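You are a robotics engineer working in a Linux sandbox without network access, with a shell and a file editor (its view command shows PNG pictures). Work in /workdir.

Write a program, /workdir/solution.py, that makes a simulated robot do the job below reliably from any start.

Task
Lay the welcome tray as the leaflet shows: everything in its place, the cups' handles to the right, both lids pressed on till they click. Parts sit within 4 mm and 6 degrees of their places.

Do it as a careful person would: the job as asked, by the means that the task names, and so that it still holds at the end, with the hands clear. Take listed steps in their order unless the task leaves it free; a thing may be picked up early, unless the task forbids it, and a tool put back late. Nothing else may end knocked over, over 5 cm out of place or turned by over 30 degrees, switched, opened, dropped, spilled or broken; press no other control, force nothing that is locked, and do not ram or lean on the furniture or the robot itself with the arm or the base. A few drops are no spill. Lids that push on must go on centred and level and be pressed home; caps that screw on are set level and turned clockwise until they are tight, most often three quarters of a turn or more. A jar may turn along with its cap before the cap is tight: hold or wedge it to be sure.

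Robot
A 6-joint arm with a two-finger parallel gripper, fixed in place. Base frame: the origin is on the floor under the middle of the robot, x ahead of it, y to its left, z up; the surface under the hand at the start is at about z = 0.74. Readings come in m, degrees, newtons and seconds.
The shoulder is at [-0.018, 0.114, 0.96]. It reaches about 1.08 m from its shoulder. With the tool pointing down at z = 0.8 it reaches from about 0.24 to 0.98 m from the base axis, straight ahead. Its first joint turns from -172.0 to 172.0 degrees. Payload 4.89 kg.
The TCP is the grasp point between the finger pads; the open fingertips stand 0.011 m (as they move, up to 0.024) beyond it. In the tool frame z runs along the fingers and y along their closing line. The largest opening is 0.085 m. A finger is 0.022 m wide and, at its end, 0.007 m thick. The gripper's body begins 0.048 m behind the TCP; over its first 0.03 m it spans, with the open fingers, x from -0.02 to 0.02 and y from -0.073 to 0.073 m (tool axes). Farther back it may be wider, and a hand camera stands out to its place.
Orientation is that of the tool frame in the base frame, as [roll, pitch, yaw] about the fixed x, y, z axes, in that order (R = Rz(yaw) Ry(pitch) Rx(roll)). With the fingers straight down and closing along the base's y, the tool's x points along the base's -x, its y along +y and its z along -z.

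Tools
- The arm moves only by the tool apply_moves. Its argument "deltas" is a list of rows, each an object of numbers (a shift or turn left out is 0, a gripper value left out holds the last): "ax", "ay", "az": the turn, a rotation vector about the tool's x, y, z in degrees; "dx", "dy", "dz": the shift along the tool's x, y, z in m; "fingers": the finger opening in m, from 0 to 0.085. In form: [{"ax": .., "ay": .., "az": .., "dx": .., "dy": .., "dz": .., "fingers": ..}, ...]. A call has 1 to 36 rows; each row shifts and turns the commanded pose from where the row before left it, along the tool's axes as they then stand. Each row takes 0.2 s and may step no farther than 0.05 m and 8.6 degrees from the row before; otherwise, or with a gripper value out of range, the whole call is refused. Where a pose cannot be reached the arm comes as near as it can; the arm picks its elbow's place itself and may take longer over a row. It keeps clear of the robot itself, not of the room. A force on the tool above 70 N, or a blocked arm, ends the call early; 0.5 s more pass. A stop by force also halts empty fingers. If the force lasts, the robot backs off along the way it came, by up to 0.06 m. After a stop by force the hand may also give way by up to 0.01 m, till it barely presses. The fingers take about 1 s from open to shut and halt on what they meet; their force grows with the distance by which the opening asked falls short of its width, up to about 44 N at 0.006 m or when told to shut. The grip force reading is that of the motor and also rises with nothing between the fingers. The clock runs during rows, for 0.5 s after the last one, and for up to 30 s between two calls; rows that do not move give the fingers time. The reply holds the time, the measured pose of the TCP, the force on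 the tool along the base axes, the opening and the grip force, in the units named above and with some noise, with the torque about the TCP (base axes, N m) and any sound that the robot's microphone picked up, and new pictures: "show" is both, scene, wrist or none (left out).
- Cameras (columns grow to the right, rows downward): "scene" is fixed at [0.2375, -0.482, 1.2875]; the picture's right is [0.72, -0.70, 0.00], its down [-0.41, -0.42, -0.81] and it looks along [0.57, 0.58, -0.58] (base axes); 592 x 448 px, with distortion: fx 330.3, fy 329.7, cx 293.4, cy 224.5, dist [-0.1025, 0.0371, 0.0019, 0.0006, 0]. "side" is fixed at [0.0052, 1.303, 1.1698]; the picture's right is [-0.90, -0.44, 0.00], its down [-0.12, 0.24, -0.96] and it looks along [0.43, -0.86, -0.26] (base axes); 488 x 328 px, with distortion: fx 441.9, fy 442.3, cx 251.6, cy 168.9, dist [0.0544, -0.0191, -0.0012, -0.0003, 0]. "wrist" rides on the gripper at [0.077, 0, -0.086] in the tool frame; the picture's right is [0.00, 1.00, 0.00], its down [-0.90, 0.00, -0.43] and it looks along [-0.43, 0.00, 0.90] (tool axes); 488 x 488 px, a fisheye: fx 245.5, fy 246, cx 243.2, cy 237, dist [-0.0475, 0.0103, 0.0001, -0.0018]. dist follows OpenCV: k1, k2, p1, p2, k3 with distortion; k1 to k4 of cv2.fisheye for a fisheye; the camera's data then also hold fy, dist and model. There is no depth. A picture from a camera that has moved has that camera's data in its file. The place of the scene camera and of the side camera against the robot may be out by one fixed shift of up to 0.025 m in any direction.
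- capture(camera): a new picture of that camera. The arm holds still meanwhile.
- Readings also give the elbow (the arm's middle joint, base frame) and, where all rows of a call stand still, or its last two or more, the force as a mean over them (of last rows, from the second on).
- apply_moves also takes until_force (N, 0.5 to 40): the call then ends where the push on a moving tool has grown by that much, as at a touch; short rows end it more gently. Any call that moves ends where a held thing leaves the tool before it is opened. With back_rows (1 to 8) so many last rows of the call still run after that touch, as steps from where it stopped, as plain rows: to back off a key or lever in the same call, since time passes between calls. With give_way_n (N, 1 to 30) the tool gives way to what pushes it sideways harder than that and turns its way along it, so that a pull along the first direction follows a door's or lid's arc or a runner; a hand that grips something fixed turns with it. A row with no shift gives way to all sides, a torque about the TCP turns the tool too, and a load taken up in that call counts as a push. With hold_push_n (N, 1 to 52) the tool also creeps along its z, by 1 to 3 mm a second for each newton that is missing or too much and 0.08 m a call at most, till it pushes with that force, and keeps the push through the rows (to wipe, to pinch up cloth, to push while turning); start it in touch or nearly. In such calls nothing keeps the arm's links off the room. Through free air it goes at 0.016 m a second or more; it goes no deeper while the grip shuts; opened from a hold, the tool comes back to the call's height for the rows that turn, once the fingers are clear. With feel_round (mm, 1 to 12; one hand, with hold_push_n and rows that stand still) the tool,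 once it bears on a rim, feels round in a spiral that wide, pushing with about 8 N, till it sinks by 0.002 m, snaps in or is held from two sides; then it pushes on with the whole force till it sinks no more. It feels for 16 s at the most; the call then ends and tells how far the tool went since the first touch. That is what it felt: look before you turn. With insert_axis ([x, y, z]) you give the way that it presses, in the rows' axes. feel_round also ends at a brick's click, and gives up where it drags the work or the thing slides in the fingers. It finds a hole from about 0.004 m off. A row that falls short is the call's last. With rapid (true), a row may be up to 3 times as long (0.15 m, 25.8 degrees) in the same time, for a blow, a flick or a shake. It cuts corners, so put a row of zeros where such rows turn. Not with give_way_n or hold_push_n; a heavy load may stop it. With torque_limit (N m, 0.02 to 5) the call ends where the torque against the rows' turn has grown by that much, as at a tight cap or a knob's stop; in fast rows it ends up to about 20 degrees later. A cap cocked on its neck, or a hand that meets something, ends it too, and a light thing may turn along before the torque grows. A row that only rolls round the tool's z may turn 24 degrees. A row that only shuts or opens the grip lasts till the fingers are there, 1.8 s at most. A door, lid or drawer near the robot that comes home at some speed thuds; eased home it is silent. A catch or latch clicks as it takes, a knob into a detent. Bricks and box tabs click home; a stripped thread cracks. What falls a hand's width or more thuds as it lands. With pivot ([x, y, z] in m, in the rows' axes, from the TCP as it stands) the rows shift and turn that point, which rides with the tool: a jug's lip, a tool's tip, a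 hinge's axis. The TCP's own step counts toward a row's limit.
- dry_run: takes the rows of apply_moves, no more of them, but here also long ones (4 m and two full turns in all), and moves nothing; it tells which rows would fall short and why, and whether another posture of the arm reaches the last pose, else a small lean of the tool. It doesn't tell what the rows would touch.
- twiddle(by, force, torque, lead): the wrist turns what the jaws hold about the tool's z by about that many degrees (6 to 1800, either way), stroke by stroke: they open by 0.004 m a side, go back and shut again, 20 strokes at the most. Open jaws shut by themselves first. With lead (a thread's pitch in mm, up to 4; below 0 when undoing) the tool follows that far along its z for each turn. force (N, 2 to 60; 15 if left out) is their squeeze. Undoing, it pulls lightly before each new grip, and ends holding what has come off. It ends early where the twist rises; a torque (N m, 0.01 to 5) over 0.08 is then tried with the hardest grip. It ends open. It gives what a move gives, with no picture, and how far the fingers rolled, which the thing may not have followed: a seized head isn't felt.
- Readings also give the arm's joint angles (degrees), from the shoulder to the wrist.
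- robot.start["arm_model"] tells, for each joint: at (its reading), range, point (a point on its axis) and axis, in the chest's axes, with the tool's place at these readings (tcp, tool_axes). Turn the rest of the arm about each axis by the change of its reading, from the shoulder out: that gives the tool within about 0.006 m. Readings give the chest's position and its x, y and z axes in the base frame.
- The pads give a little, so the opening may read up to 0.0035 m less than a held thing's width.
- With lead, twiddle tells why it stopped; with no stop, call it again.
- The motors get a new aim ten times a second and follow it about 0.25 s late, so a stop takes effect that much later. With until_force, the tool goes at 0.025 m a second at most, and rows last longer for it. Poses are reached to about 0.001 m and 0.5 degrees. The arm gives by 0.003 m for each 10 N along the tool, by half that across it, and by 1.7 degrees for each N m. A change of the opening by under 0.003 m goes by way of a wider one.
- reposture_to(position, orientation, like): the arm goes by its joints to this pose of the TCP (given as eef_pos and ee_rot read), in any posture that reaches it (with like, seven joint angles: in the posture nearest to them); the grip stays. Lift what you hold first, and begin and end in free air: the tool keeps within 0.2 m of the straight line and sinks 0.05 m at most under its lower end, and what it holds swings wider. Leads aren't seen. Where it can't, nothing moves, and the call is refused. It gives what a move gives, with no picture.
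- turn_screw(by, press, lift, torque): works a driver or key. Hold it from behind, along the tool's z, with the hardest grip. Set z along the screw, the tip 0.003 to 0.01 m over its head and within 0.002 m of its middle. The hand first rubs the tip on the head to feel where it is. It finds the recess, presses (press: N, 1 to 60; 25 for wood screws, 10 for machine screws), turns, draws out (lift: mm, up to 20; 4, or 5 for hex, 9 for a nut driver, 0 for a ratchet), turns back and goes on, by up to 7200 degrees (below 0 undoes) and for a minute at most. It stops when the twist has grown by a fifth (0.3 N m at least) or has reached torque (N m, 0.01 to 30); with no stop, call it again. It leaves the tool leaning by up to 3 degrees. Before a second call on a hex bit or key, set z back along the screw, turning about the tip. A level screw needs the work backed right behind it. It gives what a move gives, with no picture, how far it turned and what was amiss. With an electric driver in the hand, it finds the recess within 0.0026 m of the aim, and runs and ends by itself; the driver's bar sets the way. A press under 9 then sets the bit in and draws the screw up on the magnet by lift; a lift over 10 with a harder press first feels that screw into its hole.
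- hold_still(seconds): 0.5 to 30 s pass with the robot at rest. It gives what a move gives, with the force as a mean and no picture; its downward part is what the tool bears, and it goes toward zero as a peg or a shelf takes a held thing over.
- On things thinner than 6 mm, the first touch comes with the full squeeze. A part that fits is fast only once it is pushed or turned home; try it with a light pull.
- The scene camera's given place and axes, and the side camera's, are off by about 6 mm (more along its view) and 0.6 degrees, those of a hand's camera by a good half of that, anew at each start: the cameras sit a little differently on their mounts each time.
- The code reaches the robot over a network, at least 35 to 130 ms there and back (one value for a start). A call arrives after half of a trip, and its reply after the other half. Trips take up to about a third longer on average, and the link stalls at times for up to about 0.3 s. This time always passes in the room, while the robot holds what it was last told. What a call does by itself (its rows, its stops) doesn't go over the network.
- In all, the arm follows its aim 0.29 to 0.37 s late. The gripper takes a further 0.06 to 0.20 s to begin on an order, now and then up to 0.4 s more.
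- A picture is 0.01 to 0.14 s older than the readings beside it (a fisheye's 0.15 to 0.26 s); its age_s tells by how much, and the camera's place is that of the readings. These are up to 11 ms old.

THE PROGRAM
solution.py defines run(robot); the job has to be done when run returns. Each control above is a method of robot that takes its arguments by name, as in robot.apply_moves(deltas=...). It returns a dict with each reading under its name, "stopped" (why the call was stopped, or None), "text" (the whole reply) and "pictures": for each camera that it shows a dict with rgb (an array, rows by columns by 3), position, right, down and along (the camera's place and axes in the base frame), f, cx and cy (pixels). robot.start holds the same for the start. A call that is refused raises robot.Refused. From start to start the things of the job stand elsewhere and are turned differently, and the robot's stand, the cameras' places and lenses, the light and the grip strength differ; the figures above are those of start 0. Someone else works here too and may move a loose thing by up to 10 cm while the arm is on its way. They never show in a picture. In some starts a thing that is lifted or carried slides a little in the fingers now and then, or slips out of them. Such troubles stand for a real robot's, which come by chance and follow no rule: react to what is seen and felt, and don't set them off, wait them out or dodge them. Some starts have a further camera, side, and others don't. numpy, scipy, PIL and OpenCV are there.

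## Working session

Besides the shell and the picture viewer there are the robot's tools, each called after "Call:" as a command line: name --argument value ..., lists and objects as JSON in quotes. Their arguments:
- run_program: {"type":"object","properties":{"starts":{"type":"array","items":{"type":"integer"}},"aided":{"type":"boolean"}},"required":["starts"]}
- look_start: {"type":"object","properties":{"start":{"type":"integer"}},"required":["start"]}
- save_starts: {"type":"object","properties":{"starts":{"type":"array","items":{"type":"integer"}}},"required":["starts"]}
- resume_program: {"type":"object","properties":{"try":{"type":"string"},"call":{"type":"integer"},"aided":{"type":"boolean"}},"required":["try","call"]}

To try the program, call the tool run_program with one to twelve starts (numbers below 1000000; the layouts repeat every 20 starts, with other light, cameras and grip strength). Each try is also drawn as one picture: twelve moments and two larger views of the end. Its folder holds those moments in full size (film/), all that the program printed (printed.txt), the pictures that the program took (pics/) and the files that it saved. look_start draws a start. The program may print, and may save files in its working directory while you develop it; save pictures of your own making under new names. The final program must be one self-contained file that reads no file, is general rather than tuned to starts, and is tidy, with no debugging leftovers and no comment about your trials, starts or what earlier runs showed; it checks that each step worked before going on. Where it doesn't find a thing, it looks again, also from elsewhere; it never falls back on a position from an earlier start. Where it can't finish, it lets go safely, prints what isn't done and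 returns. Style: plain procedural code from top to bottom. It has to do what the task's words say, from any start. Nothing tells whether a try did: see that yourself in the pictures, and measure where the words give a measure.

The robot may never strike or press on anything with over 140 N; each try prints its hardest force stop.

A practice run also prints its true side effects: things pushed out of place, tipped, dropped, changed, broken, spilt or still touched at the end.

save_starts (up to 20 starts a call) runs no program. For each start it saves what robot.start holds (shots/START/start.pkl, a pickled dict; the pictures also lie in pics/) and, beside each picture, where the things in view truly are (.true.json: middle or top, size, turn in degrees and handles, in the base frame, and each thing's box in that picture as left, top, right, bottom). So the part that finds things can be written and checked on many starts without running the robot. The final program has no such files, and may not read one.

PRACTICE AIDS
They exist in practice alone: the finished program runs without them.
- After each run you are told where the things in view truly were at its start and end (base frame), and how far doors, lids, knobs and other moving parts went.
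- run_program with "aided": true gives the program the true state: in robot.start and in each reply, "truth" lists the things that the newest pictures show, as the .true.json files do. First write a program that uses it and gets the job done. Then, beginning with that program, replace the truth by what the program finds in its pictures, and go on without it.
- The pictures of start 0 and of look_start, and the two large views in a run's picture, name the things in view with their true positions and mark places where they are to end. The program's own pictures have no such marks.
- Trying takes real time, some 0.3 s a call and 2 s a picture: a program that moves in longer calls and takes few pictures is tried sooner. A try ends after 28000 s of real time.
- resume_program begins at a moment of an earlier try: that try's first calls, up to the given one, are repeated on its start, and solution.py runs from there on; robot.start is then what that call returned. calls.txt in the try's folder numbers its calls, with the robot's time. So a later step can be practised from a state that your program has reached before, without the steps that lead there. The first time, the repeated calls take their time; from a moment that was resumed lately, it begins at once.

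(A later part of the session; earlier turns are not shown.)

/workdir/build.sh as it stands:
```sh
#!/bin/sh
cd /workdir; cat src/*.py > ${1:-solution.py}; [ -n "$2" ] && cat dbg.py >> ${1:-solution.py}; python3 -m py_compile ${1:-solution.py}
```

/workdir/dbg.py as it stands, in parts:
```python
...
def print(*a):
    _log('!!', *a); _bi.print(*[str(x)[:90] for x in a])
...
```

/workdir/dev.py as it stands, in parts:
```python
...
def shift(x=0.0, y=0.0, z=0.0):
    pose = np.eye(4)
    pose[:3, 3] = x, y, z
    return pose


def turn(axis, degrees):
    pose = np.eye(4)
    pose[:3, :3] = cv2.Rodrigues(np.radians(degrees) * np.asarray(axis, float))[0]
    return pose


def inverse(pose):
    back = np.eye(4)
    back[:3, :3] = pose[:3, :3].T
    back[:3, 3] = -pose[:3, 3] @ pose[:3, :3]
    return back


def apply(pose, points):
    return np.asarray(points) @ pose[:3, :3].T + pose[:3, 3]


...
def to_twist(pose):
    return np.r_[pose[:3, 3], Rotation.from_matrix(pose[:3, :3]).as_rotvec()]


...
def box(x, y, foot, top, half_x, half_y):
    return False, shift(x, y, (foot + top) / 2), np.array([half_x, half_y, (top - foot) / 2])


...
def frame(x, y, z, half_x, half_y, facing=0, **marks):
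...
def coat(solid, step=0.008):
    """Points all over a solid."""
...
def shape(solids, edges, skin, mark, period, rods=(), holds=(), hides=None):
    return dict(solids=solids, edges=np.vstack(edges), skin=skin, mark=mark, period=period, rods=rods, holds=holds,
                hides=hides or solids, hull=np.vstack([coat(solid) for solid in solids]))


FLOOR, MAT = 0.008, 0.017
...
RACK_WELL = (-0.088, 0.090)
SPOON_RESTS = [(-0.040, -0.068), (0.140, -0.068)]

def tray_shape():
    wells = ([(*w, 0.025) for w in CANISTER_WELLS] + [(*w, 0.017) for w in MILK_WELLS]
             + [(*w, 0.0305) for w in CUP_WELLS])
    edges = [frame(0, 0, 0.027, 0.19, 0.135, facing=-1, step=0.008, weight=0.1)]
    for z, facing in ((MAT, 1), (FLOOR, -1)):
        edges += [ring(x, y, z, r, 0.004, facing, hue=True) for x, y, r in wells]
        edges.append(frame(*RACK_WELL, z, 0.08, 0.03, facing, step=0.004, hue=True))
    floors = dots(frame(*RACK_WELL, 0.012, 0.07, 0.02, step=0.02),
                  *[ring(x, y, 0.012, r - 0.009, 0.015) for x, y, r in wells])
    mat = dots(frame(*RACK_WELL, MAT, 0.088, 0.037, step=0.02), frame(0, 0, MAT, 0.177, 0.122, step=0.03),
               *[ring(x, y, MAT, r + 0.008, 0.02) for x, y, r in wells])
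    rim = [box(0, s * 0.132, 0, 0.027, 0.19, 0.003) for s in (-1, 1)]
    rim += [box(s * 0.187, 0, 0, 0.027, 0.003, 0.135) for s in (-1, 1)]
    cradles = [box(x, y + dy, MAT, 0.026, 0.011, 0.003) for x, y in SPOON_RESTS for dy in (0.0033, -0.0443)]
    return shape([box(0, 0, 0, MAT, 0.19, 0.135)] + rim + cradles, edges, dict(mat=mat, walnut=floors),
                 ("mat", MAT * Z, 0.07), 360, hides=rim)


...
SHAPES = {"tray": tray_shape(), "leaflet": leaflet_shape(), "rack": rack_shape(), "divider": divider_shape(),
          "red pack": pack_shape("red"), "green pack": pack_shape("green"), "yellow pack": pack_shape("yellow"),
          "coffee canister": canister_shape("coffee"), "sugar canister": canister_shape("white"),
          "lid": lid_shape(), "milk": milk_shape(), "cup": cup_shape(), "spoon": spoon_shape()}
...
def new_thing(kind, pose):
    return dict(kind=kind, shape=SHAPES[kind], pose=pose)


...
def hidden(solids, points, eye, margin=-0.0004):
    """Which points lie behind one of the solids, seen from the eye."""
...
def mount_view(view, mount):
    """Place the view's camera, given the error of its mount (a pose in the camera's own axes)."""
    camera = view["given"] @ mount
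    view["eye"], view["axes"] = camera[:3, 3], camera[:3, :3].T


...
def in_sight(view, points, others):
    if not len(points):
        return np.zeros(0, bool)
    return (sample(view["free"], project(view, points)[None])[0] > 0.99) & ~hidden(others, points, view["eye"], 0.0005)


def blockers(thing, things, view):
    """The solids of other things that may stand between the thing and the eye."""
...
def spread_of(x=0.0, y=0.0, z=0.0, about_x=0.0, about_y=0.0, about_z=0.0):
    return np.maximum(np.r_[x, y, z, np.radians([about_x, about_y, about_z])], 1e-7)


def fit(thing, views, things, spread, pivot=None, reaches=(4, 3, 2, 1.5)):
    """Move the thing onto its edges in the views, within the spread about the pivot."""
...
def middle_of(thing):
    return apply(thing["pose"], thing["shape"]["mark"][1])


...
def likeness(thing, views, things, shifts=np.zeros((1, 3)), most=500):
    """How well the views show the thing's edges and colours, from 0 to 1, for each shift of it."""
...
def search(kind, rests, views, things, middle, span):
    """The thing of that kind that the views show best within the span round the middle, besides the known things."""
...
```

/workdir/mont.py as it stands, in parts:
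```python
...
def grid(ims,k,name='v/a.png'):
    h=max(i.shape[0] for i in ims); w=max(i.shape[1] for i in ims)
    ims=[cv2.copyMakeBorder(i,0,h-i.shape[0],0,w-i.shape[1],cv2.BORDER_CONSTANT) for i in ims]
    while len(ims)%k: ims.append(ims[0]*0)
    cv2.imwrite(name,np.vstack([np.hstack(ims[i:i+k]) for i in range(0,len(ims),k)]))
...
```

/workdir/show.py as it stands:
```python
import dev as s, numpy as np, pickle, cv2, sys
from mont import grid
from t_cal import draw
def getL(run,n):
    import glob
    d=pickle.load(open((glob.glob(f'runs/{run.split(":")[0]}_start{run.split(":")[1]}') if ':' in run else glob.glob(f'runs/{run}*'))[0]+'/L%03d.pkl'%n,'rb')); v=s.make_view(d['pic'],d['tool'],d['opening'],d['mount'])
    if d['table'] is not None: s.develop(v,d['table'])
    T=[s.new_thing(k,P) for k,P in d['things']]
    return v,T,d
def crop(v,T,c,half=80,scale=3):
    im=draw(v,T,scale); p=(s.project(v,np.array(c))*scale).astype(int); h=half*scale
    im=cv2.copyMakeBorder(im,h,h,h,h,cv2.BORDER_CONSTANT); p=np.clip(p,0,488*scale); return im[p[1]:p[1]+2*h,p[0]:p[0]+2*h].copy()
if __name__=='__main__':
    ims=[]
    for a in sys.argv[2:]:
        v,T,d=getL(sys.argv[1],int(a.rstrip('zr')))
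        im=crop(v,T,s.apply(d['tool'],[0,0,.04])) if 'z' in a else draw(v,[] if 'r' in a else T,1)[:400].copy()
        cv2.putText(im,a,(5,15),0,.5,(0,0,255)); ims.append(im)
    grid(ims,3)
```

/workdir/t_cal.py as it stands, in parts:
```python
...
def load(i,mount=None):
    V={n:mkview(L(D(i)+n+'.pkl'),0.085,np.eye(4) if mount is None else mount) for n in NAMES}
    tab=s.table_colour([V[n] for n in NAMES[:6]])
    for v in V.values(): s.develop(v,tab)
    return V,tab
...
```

View /workdir/v/a.png

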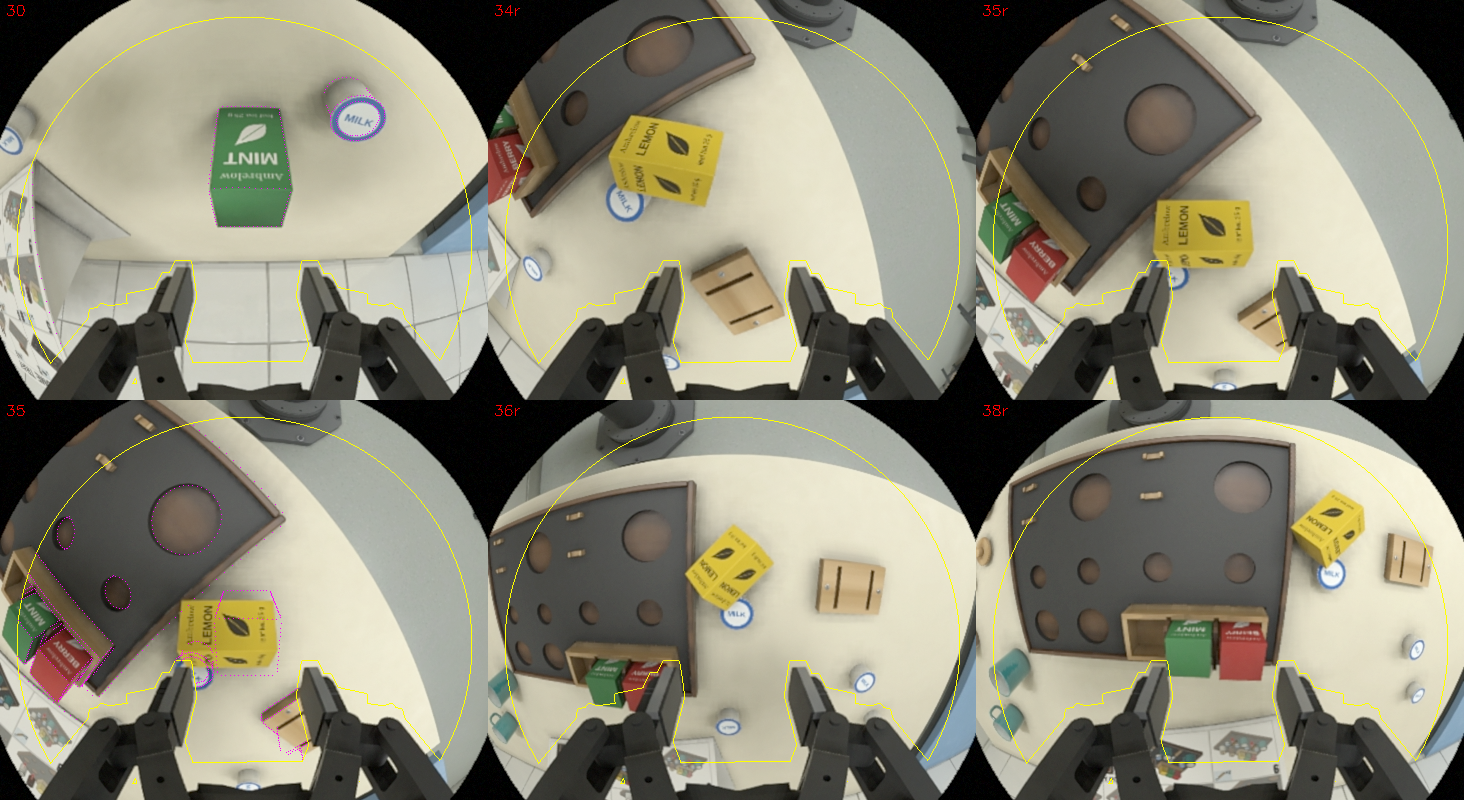

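```bash
cd /workdir && export OMP_NUM_THREADS=1 && cat > t16.py <<'E'
from show import *
run,kind=sys.argv[1],sys.argv[2]
for n in range(int(sys.argv[3]),int(sys.argv[4])):
    v,T,d=getL(run,n); t=[t for t in T if t['kind']==kind][0]
    vis=s.in_sight(v,s.middle_of(t)[None],s.blockers(t,T,v))[0]
    print(n,d['call'],vis,'%.2f'%s.likeness(t,[v],T)[0],d['tool'][:3,3].round(3))
E
python3 t16.py 013:5 "yellow pack" 20 35; grep -B22 'STEP yellow' runs/013_start5/log.txt | head -23 | cut -c1-150; ls runs/013_start5/film
```

```text
20 76 False 0.00 [0.726 0.296 0.874]
21 79 True 0.05 [0.62  0.596 0.868]
22 84 True 0.04 [0.618 0.56  0.806]
23 88 False 0.00 [0.723 0.213 0.866]
24 94 False 0.00 [0.723 0.212 0.862]
25 103 False 0.00 [0.725 0.248 0.875]
26 107 True 0.06 [0.541 0.566 0.864]
27 112 True 0.08 [0.541 0.566 0.805]
28 115 False 0.00 [0.726 0.286 0.89 ]
29 124 False 0.00 [0.726 0.287 0.877]
30 127 False 0.00 [0.88  0.572 0.866]
31 132 False 0.00 [0.88  0.574 0.802]
32 136 True 0.00 [0.725 0.231 0.889]
33 145 True 0.23 [0.724 0.227 0.874]
34 148 True 0.08 [0.582 0.455 0.863]
    #92 t191 [0.7244, 0.2112, 0.8441] F [-1.2, 0.2, -0.6] op 0.0042 36.9 | touch 
  lower False off seat [0.3, -0.7, 29.8]
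  L24 in hand 0.69>0.69 
    #98 t199 [0.7241, 0.2117, 0.8138] F [-1.2, 0.4, 1.2] op 0.0042 36.6 | touch 
  lower True off seat [0.4, -0.6, -0.5]
  L25 locate divider 0.66 [-0.5, -0.9, -0.0] [0.0, -0.0, -0.1]
STEP red pack #103 t206
  plan cost 0.2 lean 0 rolls 38 -75 at [0.0, 0.0, 64.3] open 0.058 from [540.9, 566.0, 740.0]
  L26 locate red pack 0.93 [0.6, -0.0, 0.0] [-0.0, -0.0, 0.2]
    #111 t221 [0.5414, 0.5663, 0.8047] F [-0.6, 0.0, 2.4] op 0.0417 16.9 |  
  L28 in hand 0.82>0.82 
    #119 t238 [0.728, 0.287, 0.8168] F [-0.3, 0.5, 0.9] op 0.0412 16.3 | touch 
  lower True off seat [1.7, 0.7, 0.1]
  L29 locate red pack 0.81 [0.7, -1.7, 0.0] [0.0, -0.0, 0.1]
STEP green pack #124 t244
  plan cost 5.3 lean 40 rolls 28 -94 at [0.0, 5.3, 62.4] open 0.058 from [885.3, 573.0, 740.0]
  L30 locate green pack 0.87 [0.8, -0.6, 0.0] [-0.0, -0.0, 0.1]
    #131 t257 [0.8803, 0.5742, 0.8025] F [0.3, -0.8, 1.2] op 0.0412 16.8 |  
  L32 in hand 0.63>0.69 SLID [-0.1, 1.3, -1.0] [4.7, 0.1, 0.0]
    #140 t275 [0.7244, 0.227, 0.8155] F [-0.1, 0.6, 0.4] op 0.0412 16.7 | touch 
  lower True off seat [-0.0, -0.1, 0.6]
  L33 locate green pack 0.76 [0.4, -0.3, 0.0] [-0.0, 0.0, -0.2]
STEP yellow pack #145 t280
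00_0s.png
01_24s.png
02_62s.png
03_114s.png
04_143s.png
05_180s.png
06_257s.png
07_318s.png
08_400s.png
09_499s.png
10_685s.png
11_783s.png
```

```bash
cd /workdir && export OMP_NUM_THREADS=1 && python3 t16.py 013:5 "yellow pack" 1 20; head -16 runs/013_start5/log.txt | cut -c1-170;  python3 show.py 013:5 9 12 13 16 17 21
```

```text
stock #27 tr85 le73 re77 gr83 ye84 cu80 cu77 co79 su86 mi87 mi84 mi82 mi76 ra77 li75 li72 di76 sp79 di0 di0 sp0 sp0 [-1.4, 1.9, 0.7] [0.3, -0.1, -0.1]
STEP rack #27 t62
  plan cost 0.2 lean 0 rolls 22 -79 at [0.0, 0.0, 41.2] open 0.074 from [751.7, 484.0, 740.0]
  L12 locate rack 0.64 [0.3, 0.3, -0.0] [0.0, 0.0, -0.0]
    #34 t104 [0.7515, 0.4831, 0.7823] F [-0.5, 0.4, -0.4] op 0.058 39.7 |  
  L14 in hand 0.59>0.59 
    #43 t117 [0.7237, 0.2366, 0.7902] F [0.0, 0.4, 0.7] op 0.058 39.9 | touch 
  lower True off seat [-0.2, -0.8, -0.1]
  L15 locate rack 0.70 [-1.4, 0.3, -0.0] [-0.0, 0.0, 0.1]
STEP divider #48 t123
  plan cost 0.0 lean 0 rolls 32 13 at [0.0, 0.0, 61.9] open 0.020 from [618.8, 511.1, 744.0]
  L16 locate divider 0.79 [-0.0, -0.1, -0.0] [0.0, -0.0, -0.4]
    #56 t136 [0.6186, 0.5111, 0.8061] F [0.2, -0.4, -0.8] op 0.0037 36.9 |  
  L18 in hand 0.82>0.82 
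    #65 t149 [0.7257, 0.2613, 0.8456] F [0.4, 0.0, -0.2] op 0.0037 37.5 | touch 
  lower False off seat [0.7, -0.5, 31.5]Traceback (most recent call last):
  File "/workdir/t16.py", line 4, in <module>
    v,T,d=getL(run,n); t=[t for t in T if t['kind']==kind][0]
                         ~~~~~~~~~~~~~~~~~~~~~~~~~~~~~~~~~^^^
IndexError: list index out of range
```

View /workdir/v/a.png

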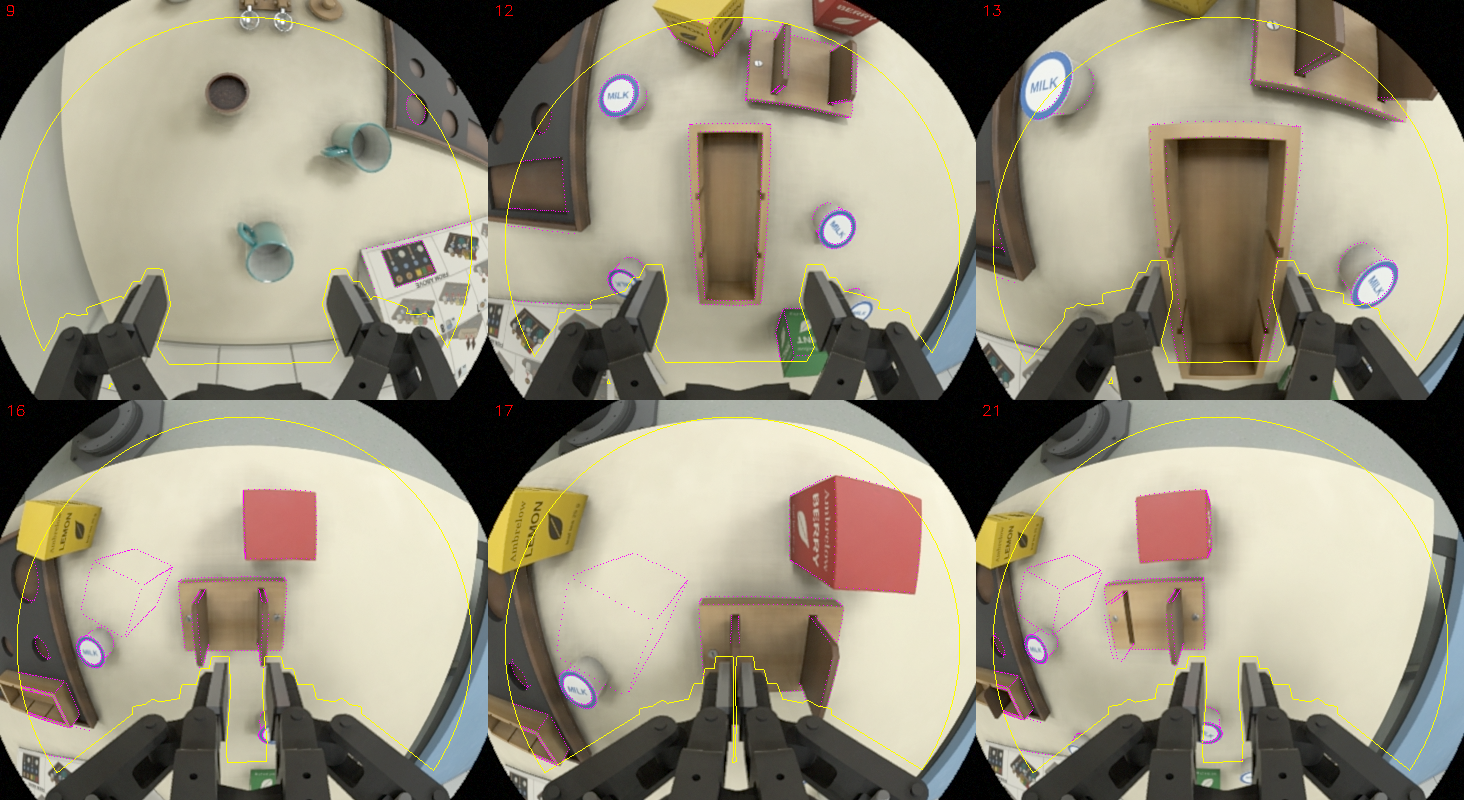

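```bash
cd /workdir && export OMP_NUM_THREADS=1 && python3 show.py 013:5 22r 25r 26r 27r 28r 29r
```

```text
(no output)
```

View /workdir/v/a.png

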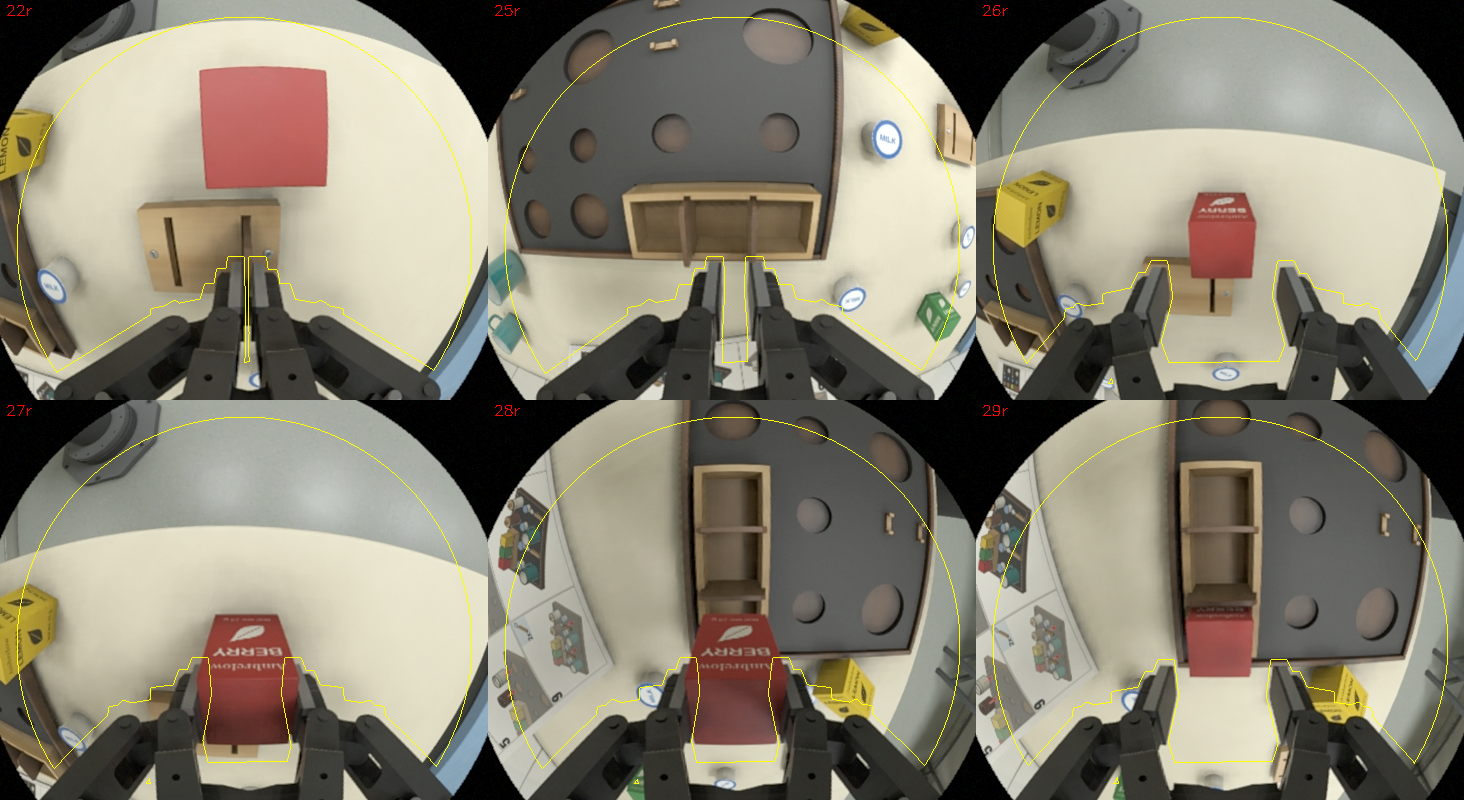

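```bash
cd /workdir && export OMP_NUM_THREADS=1 && cat > t17.py <<'E'
from show import *
V=[getL('013:5',n)[0] for n in (34,35,36,38)]; v,T,d=getL('013:5',35); t=[t for t in T if t['kind']=='yellow pack'][0]
best=(0,)
for yaw in range(0,360,6):
    t['pose']=s.shift(.589,.382,.773)@s.turn(s.Z,yaw)@s.turn(s.Y,68)@s.shift(z=-.036); l=s.likeness(t,V,T)[0]
    if l>best[0]: best=l,t['pose']
t['pose']=best[1]; s.fit(t,V,T,s.spread_of(.01,.01,.01,10,10,10)); print(t['pose'].round(3),s.likeness(t,V,T))
for n in (16,17,21,22,25,26,27,28,29,32,33): print(n,s.likeness(t,[getL('013:5',n)[0]],T).round(2),end=' ')
O=[x for x in T if x is not t]
f=s.search('yellow pack',s.ON_TABLE,[getL('013:5',n)[0] for n in (16,17)],O,(.58,.4),.2); print(f['likeness'],f['pose'][:3,3])
E
python3 t17.py
```

```text
[[-0.234 -0.702 -0.673  0.614]
 [ 0.259 -0.712  0.653  0.357]
 [-0.937 -0.021  0.348  0.76 ]
 [ 0.     0.     0.     1.   ]] [0.47433772]
16 [0.08] 17 [0.07] 21 [0.07] 22 [0.08] 25 [0.03] 26 [0.08] 27 [0.1] 28 [0.42] 29 [0.43] 32 [0.25] 33 [0.28] 0.8755141996127829 [0.51967114 0.38373447 0.74      ]
```

```bash
cd /workdir && export OMP_NUM_THREADS=1
cat > t18.py <<'E'
from show import *
ims=[]
for run,n in [a.split(',') for a in sys.argv[1:]]:
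    v,T,d=getL(run,int(n)); c=s.apply(d['tool'],[0.01,0,.03]) if d['tool'][2,3]<.84 else s.apply(d['tool'],[0.0,0,.09])
    im=crop(v,T,c,75,4)[:, 120:-120].copy(); cv2.putText(im,run+' '+n,(5,15),0,.5,(0,0,255)); ims.append(im)
grid(ims,4)
E
python3 t18.py 013:2,77 013:2,78 013:2,79 013:2,81 013:2,82 013:2,84 013:2,85 013:2,86
```

```text
(no output)
```

View /workdir/v/a.png

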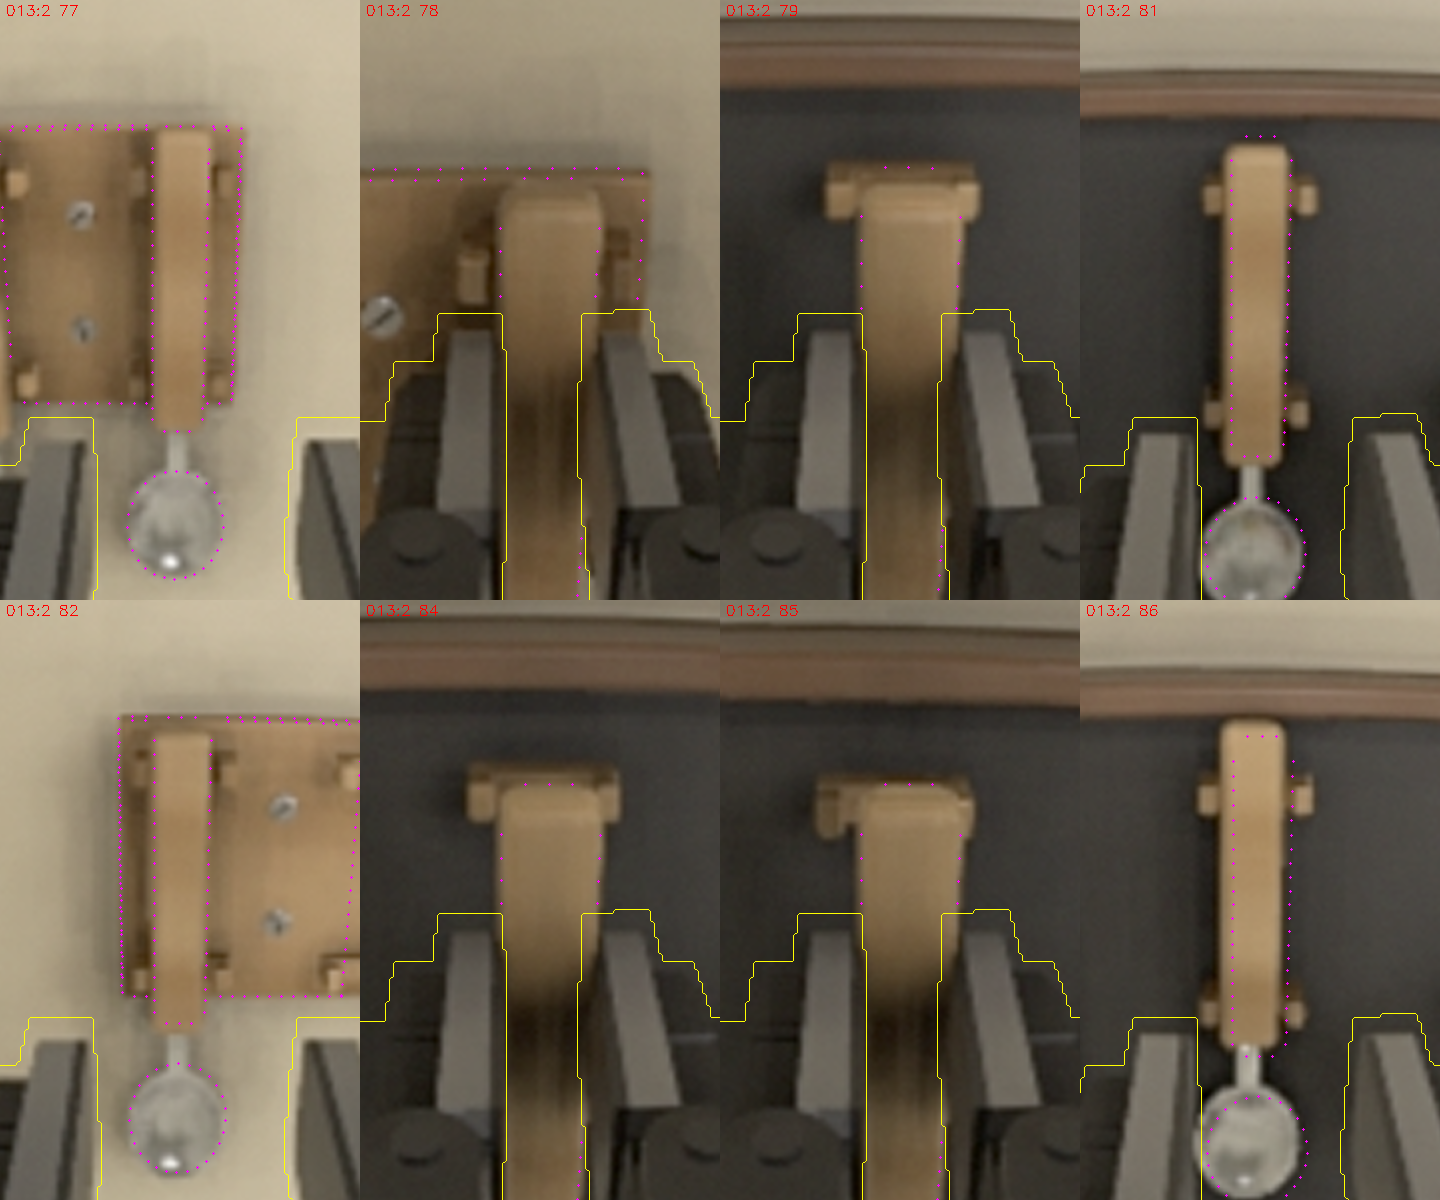

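```bash
cd /workdir && export OMP_NUM_THREADS=1 OPENBLAS_NUM_THREADS=1 && cat > t19.py <<'E'
from show import *
import glob
def cradle():
    posts=[s.box(x,0,.0215,.0265,.0022,.003) for x in (-.0094,.0094)]; base=s.box(0,0,.017,.0215,.0116,.003)
    e=[s.frame(x,0,.0265,.0022,.003,step=.0015) for x in (-.0094,.0094)]+[s.frame(0,0,.017,.0116,.003,step=.003,facing=1),s.frame(0,0,.0215,.0072,.003,step=.003)]
    return s.shape(posts+[base],e,dict(wood=s.coat(base)),('wood',.02*s.Z,.01),180)
s.SHAPES['cradle']=cradle(); R=[]
for i in range(10):
    N=len(glob.glob(f'runs/013_start{i}/L*.pkl')); V=[]; 
    v,T,d=getL(f'013:{i}',12); tray=T[0]; p0=tray['pose']
    for n in (4,5,6,7): 
        w=getL(f'013:{i}',n)[0]; s.mount_view(w,d['mount']); V.append(w)
    out=[]
    for x in (-.04,.14):
        for y in (-.0647,-.1123):
            c=s.new_thing('cradle',p0@s.shift(x,y)); s.fit(c,V,[],s.spread_of(.003,.003),reaches=(2,1.5,1.5))
            out+=list((s.inverse(p0)@c['pose'])[:2,3]*1000)
    R.append(out)
    dr=[]
    for n in range(13,N+1):
        d=pickle.load(open(f'runs/013_start{i}/L%03d.pkl'%n,'rb')); t=s.to_twist(s.inverse(p0)@d['things'][0][1]); t=(round(t[0]*1000,1),round(t[1]*1000,1),round(np.degrees(t[5]),2))
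        if not dr or t!=dr[-1]: dr.append(t)
    print(i,np.round(out,1),[tuple(map(float,a)) for a in dr[-7:]])
print(np.median(R,0).round(1))
E
python3 t19.py
```

```text
0 [ -40.5  -64.1  -40.4 -112.2  139.7  -64.2  139.6 -112.4] [(-0.1, 0.4, -0.01), (-0.2, 0.2, -0.01), (-0.3, 0.4, 0.03), (0.3, 0.3, 0.1), (-0.4, 0.4, 0.2), (-0.5, 0.8, 0.19), (-1.3, 1.3, 0.33)]
1 [ -40.3  -64.2  -40.2 -112.2  139.6  -64.2  139.6 -112.3] [(-0.4, -0.1, 0.04), (-0.2, 0.0, -0.0), (0.1, -0.1, -0.15), (-0.2, 0.1, -0.13), (-0.2, 0.7, -0.12), (-1.6, -0.0, -0.09), (-1.9, 0.1, -0.12)]
2 [ -40.2  -64.3  -40.2 -112.2  140.   -64.3  139.8 -112.3] [(-0.8, 0.2, 0.1), (-0.0, 0.2, -0.03), (-0.3, 0.2, 0.12), (-0.6, 0.2, 0.12), (-0.3, 0.7, 0.18), (-1.6, 0.2, 0.3), (-1.9, 0.4, 0.32)]
3 [ -40.3  -64.   -40.2 -112.2  139.9  -64.1  140.  -112.3] [(-0.3, 0.6, 0.01), (-0.1, 0.8, 0.2), (-0.2, -0.1, -0.16), (0.4, 0.7, -0.17), (0.4, 0.6, -0.2), (-2.0, -0.3, -0.01), (-2.1, 0.3, -0.01)]
4 [ -40.5  -64.2  -40.5 -112.3  139.8  -64.2  139.9 -112.3] [(-0.2, 0.1, 0.03), (-0.4, 0.1, 0.11), (-0.2, -0.6, 0.0), (-0.6, 0.0, -0.04), (-1.1, -0.2, -0.07), (-1.7, 0.2, -0.14), (-2.1, -0.0, -0.14)]
5 [ -40.4  -64.2  -40.3 -112.3  140.1  -64.2  140.1 -112.3] [(-0.2, 0.2, 0.09), (0.2, 0.1, -0.03), (-0.8, 0.0, -0.09), (-1.5, 0.6, 0.0), (-0.7, 0.6, -0.05), (-1.2, 0.8, 0.22), (-1.1, 0.5, 0.28)]
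6 [ -40.4  -64.4  -40.5 -112.5  139.6  -64.5  139.7 -112.6] [(-0.2, 0.3, -0.03), (-0.7, 0.4, 0.23), (-0.0, -0.3, -0.03), (0.6, -0.1, 0.1), (0.7, 0.6, 0.08), (-0.2, 1.4, 0.12), (-0.7, 1.6, 0.04)]
7 [ -40.3  -64.2  -40.3 -112.3  139.9  -64.2  139.7 -112.2] [(-0.4, 0.2, -0.06), (-0.1, 0.0, 0.05), (-0.7, 0.3, 0.09), (0.4, 0.1, 0.04), (-0.5, 0.1, -0.14), (0.7, -0.5, -0.06), (-0.1, -0.1, -0.2)]
8 [ -40.4  -64.2  -40.3 -112.3  139.9  -64.1  140.  -112.3] [(-0.3, 0.3, 0.01), (-0.1, 0.4, -0.0), (-0.2, 0.1, -0.01), (0.2, 0.6, -0.02), (0.0, 0.4, 0.02), (-0.0, 0.4, 0.04), (-0.1, 0.5, 0.08)]
9 [ -40.1  -64.5  -40.1 -112.3  140.5  -64.4  140.6 -112.5] [(-0.7, -0.0, -0.04), (-0.3, 0.3, -0.07), (-0.4, -0.4, 0.01), (0.4, 1.0, 0.15), (-0.2, 0.5, 0.1), (-1.6, 1.0, -0.06), (-1.9, 0.9, 0.0)]
[ -40.4  -64.2  -40.3 -112.3  139.9  -64.2  139.8 -112.3]
```

```bash
cd /workdir && export OMP_NUM_THREADS=1 OPENBLAS_NUM_THREADS=1 && python3 - <<'E'
p='src/b_models.py'; t=open(p).read()
t=t.replace('''    cradles = [box(x, y + dy, MAT, 0.026, 0.011, 0.003) for x, y in SPOON_RESTS for dy in (0.0033, -0.0443)]
    return shape([box(0, 0, 0, MAT, 0.19, 0.135)] + rim + cradles, edges, dict(mat=mat, walnut=floors),
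                 ("mat", MAT * Z, 0.07), 360, hides=rim)''','''    cradles = []
    for x, y in [(x, y + dy) for x, y in SPOON_RESTS for dy in (0.003, -0.045)]:
        cradles += [box(x, y, MAT, 0.0215, 0.0116, 0.003)] + [box(x + dx, y, MAT, 0.0265, 0.0022, 0.003) for dx in (-0.0094, 0.0094)]
        edges += [frame(x + dx, y, 0.0265, 0.0022, 0.003, step=0.002) for dx in (-0.0094, 0.0094)]
        edges += [frame(x, y, MAT, 0.0116, 0.003, facing=1), frame(x, y, 0.0215, 0.0072, 0.003)]
    return shape([box(0, 0, 0, MAT, 0.19, 0.135)] + rim + cradles, edges, dict(mat=mat, walnut=floors),
                 ("mat", MAT * Z, 0.07), 360, hides=rim + cradles)''')
t=t.replace("SPOON_RESTS = [(-0.040, -0.068), (0.140, -0.068)]","SPOON_RESTS = [(-0.040, -0.0673), (0.140, -0.0673)]")
open(p,'w').write(t)
p='src/c_vision.py'; t=open(p).read()
t=t.replace('''~hidden(others, points, view["eye"], 0.0005)''','''~hidden(others, points, view["eye"], 0.002)''')
open(p,'w').write(t)
E
./build.sh dev.py; cat > t20.py <<'E'
from show import *
import glob
for i in eval(sys.argv[1]):
    N=len(glob.glob(f'runs/013_start{i}/L*.pkl')); p0=None; out=[]
    for n in range(12,N+1):
        d=pickle.load(open(f'runs/013_start{i}/L%03d.pkl'%n,'rb'))
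        if p0 is None: p0=d['things'][0][1]
        if not d['held'] or d['things'][d['held'][0]][0] not in ('rack','milk','cup','spoon','coffee canister','sugar canister'): continue
        v,T,d=getL(f'013:{i}',n); tray=T[0]; tray['pose']=p0; c=s.apply(s.inverse(p0),T[d['held'][0]]['pose'][:3,3])
        s.fit(tray,[v],T,s.spread_of(.002,.002,about_z=.5)); e=s.apply(s.inverse(p0)@tray['pose'],c)-c
        out.append('%s %.1f,%.1f(%.0f)'%(T[d['held'][0]]['kind'][:2],e[0]*1000,e[1]*1000,100*s.likeness(tray,[v],T)[0]))
    print(i,' '.join(out))
E
python3 t20.py "range(10)"
```

```text
0 ra -0.6,-1.0(72) co 0.2,0.4(82) su -0.2,0.4(83) mi -0.3,0.2(74) mi 0.0,0.5(75) mi -0.1,0.6(75) mi -0.2,0.6(80) cu 0.8,0.3(77) cu -0.1,0.7(82) sp 0.2,0.6(68) sp -0.8,0.7(68)
1 ra -0.0,-0.8(76) co -0.1,0.2(83) su -0.2,0.3(82) mi -0.2,0.3(77) mi -0.1,0.2(77) mi -0.4,0.2(77) mi -0.3,0.2(81) cu -0.2,0.4(71) cu -0.6,0.1(81) sp 0.2,0.4(72) sp -1.2,0.4(67) sp -0.9,0.3(69)
2 ra -0.5,-0.2(79) co -0.1,0.4(83) su -0.3,0.0(85) mi -0.4,0.3(76) mi -0.4,0.1(79) mi -0.3,0.1(78) mi -0.6,0.3(82) cu 0.1,0.7(71) cu -0.4,0.4(83) sp -0.1,0.5(70) sp 0.0,0.5(67) sp -0.4,0.5(75) sp -0.4,0.7(69)
3 ra 0.2,0.6(77) co -0.0,0.4(78) su 0.1,0.8(81) mi -0.2,0.6(80) mi -0.3,0.4(77) mi 0.2,0.5(78) mi -0.2,0.5(76) cu 0.4,0.6(73) cu -0.3,-0.3(69) sp 0.4,0.8(75) sp 0.5,0.5(72) sp 0.2,0.6(65) sp -0.8,0.7(73)
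4 ra -0.3,-0.7(76) co -0.1,0.1(82) su 0.1,0.0(85) mi -0.2,0.3(76) mi 0.0,0.2(79) mi -0.2,0.2(78) mi -0.3,0.3(80) cu -0.1,-0.4(80) cu -0.7,0.4(81) sp -0.0,0.4(69) sp -0.6,0.5(70) sp -0.8,0.3(70)
5 ra -0.5,-0.2(79) co -0.1,0.4(83) su 0.1,0.4(83) mi -0.3,0.2(76) mi -0.3,0.2(79) mi -0.0,0.5(82) cu -0.1,1.0(70) cu -0.2,0.5(83) sp 0.2,0.5(68) sp -0.3,0.4(71) sp -0.9,0.9(71) sp -0.7,0.7(72)
6 ra -0.3,-0.7(74) co -0.3,0.4(78) su -0.1,0.3(81) mi -0.5,0.6(73) mi -0.4,0.5(75) mi -0.4,0.4(75) mi -0.6,0.7(78) cu -0.3,0.1(66) cu -0.0,0.0(73) sp 0.2,0.7(68) sp -0.8,0.6(69) sp -0.8,0.6(69)
7 ra -0.4,-0.4(77) co -0.2,0.1(80) su -0.5,0.5(82) mi -0.2,0.3(76) mi -0.4,0.4(77) mi -0.1,0.4(76) mi -0.8,0.6(80) cu 0.4,0.5(77) cu -0.3,0.4(75) sp -0.5,0.4(69) sp -1.0,0.6(68)
8 ra -0.1,-0.5(77) co -0.1,-0.0(79) su -0.1,0.1(83) mi -0.3,0.5(71) mi -0.2,0.5(76) mi 0.1,0.6(76) mi -0.1,0.3(81) cu 0.2,0.7(66) cu -0.3,0.8(79) sp 0.3,0.8(66) sp 0.5,1.0(69) sp 1.7,0.4(71)
9 ra -0.5,-0.5(81) co -0.9,-0.3(83) su -0.6,-0.2(81) mi -0.5,0.2(86) mi -0.4,0.1(83) mi -0.5,-0.2(85) mi -0.7,-0.1(80) cu -0.2,0.6(80) cu -0.1,-0.5(77) sp 0.6,0.9(70) sp 0.8,0.8(72) sp 0.2,0.5(62) sp -0.8,0.8(77)
```

```bash
cd /workdir && export OMP_NUM_THREADS=1 OPENBLAS_NUM_THREADS=1 && for i in 0 1 2 3 4 5 6 7 8 9; do grep -A7 'STEP cup' runs/013_start$i/log.txt | grep -E 'plan|locate|hand' | sed 's/at \[.*//; s/locate cup//; s/plan cost//' | tr -s ' \n' ' '; echo; done; grep -A3 'STEP spoon' runs/013_start8/log.txt; python3 show.py 013:3 73 74 75 76 69 72
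```

```text
 0.3 lean 0 rolls -64 69 L69 0.77 [0.2, 0.7, 0.0] [0.0, -0.0, -0.3] L71 in hand 0.74>0.74 L72 0.74 [-1.1, -0.4, 0.0] [0.0, -0.0, 0.2] 0.0 lean 0 rolls -6 17 L73 0.80 [-0.2, -0.1, 0.0] [0.0, -0.0, 0.5] L75 in hand 0.64>0.64 L76 0.67 [0.2, -0.4, 0.0] [0.0, -0.0, -0.7] 
 0.0 lean 0 rolls 24 -24 L72 0.75 [0.3, -0.2, 0.0] [0.0, 0.0, 0.8] L74 in hand 0.57>0.57 L75 0.64 [-0.5, -0.4, 0.0] [0.0, -0.0, -2.3] 0.1 lean 0 rolls 45 -46 L76 0.74 [0.2, -0.1, 0.0] [0.0, 0.0, 0.8] L78 in hand 0.61>0.61 L79 0.61 [0.0, 0.5, 0.0] [0.0, 0.0, -0.1] 
 0.1 lean 0 rolls -47 -10 L69 0.76 [-0.4, -0.0, 0.0] [0.0, 0.0, 0.7] L71 in hand 0.55>0.55 L72 0.67 [0.4, -0.1, 0.0] [0.0, 0.0, -0.6] 0.0 lean 0 rolls -9 32 L73 0.78 [-0.6, -0.1, 0.0] [0.0, -0.0, 0.2] L75 in hand 0.67>0.67 L76 0.70 [-0.5, 0.6, 0.0] [0.0, -0.0, -0.2] 
 3.0 lean 24 rolls 12 14 L69 0.83 [-0.1, -0.0, 0.0] [0.0, -0.0, 0.1] L71 in hand 0.75>0.75 L72 0.76 [-1.0, -0.9, 0.0] [0.0, -0.0, -0.9] 3.6 lean 24 rolls 36 -132 L73 0.80 [-0.2, -0.6, 0.0] [0.0, 0.0, -0.3] L75 in hand 0.53>0.53 L76 0.56 [1.0, -0.1, 0.0] [-0.0, 0.0, 5.3] 
 0.2 lean 0 rolls 50 -63 L70 0.76 [0.3, 0.0, 0.0] [0.0, 0.0, 0.2] L72 in hand 0.60>0.60 L73 0.62 [0.0, -0.4, 0.0] [-0.0, 0.0, 0.9] 1.1 lean 8 rolls 47 -36 L74 0.75 [0.3, -0.3, 0.0] [0.0, 0.0, 1.0] L76 in hand 0.67>0.67 L77 0.60 [-0.8, -0.4, 0.0] [0.0, 0.0, 0.2] 
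 1.0 lean 8 rolls -8 -12 L71 0.76 [-0.4, -0.7, 0.0] [0.0, 0.0, 1.9] L73 in hand 0.65>0.65 L74 0.67 [-1.0, -0.2, 0.0] [0.0, 0.0, 0.1] 0.0 lean 0 rolls -5 30 L75 0.79 [-0.0, -0.2, 0.0] [0.0, -0.0, 0.2] L77 in hand 0.67>0.67 L78 0.71 [-0.4, -0.0, 0.0] [0.0, -0.0, -0.8] 
 0.1 lean 0 rolls 31 -27 L70 0.71 [0.1, -0.1, 0.0] [0.0, 0.0, 0.8] L72 in hand 0.53>0.53 L73 0.62 [-0.3, 0.1, -0.0] [0.0, -0.0, -0.7] 0.4 lean 0 rolls -75 88 L74 0.74 [0.3, 0.8, -0.0] [0.0, 0.0, -0.1] L76 in hand 0.52>0.60 SLID [-0.3, -0.1, -5.4] [-0.1, 1.2, 0.5] L77 0.64 [-1.7, 0.8, 0.0] [0.0, -0.0, -1.2] 
 0.4 lean 0 rolls -77 83 L69 0.74 [0.0, 0.9, 0.0] [-0.0, -0.0, -0.3] L71 in hand 0.73>0.73 L72 0.71 [0.3, -0.7, 0.0] [0.0, -0.0, 0.8] 0.0 lean 0 rolls -28 -25 L73 0.74 [-0.4, -0.5, 0.0] [0.0, 0.0, 0.6] L75 in hand 0.59>0.59 L76 0.64 [0.1, 0.3, 0.0] [0.0, 0.0, -0.5] 
 0.1 lean 0 rolls -50 44 L69 0.78 [-0.0, 0.4, 0.0] [0.0, -0.0, -0.4] L71 in hand 0.66>0.66 L72 0.71 [0.1, -0.6, 0.0] [0.0, -0.0, -1.4] 0.0 lean 0 rolls -19 19 L73 0.83 [0.1, 0.4, 0.0] [0.0, -0.0, -0.5] L75 in hand 0.61>0.61 L76 0.65 [-1.4, -0.0, 0.0] [0.0, -0.0, -1.7] 
 0.0 lean 0 rolls -21 27 L69 0.78 [-0.0, -0.1, 0.0] [0.0, 0.0, -0.8] L71 in hand 0.56>0.56 L72 0.67 [1.4, -1.0, 0.0] [0.0, 0.0, -0.3] 0.4 lean 0 rolls 94 -64 L73 0.77 [-0.4, -0.1, 0.0] [-0.0, 0.0, -0.5] L75 in hand 0.54>0.54 L76 0.57 [0.5, 0.8, 0.0] [-0.0, 0.0, -0.7] 
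STEP spoon #370 t644
  plan cost 2.2 lean 8 rolls -58 1 at [-0.0, -28.6, 23.8] open 0.028 from [432.7, -247.9, 750.0]
  L77 locate spoon 0.58 [-0.8, -0.6, -0.0] [-0.0, 0.0, -1.5]
    #378 t659 [0.4032, -0.2458, 0.7731] F [0.1, -0.1, 0.2] op 0.0119 23.3 |  
```

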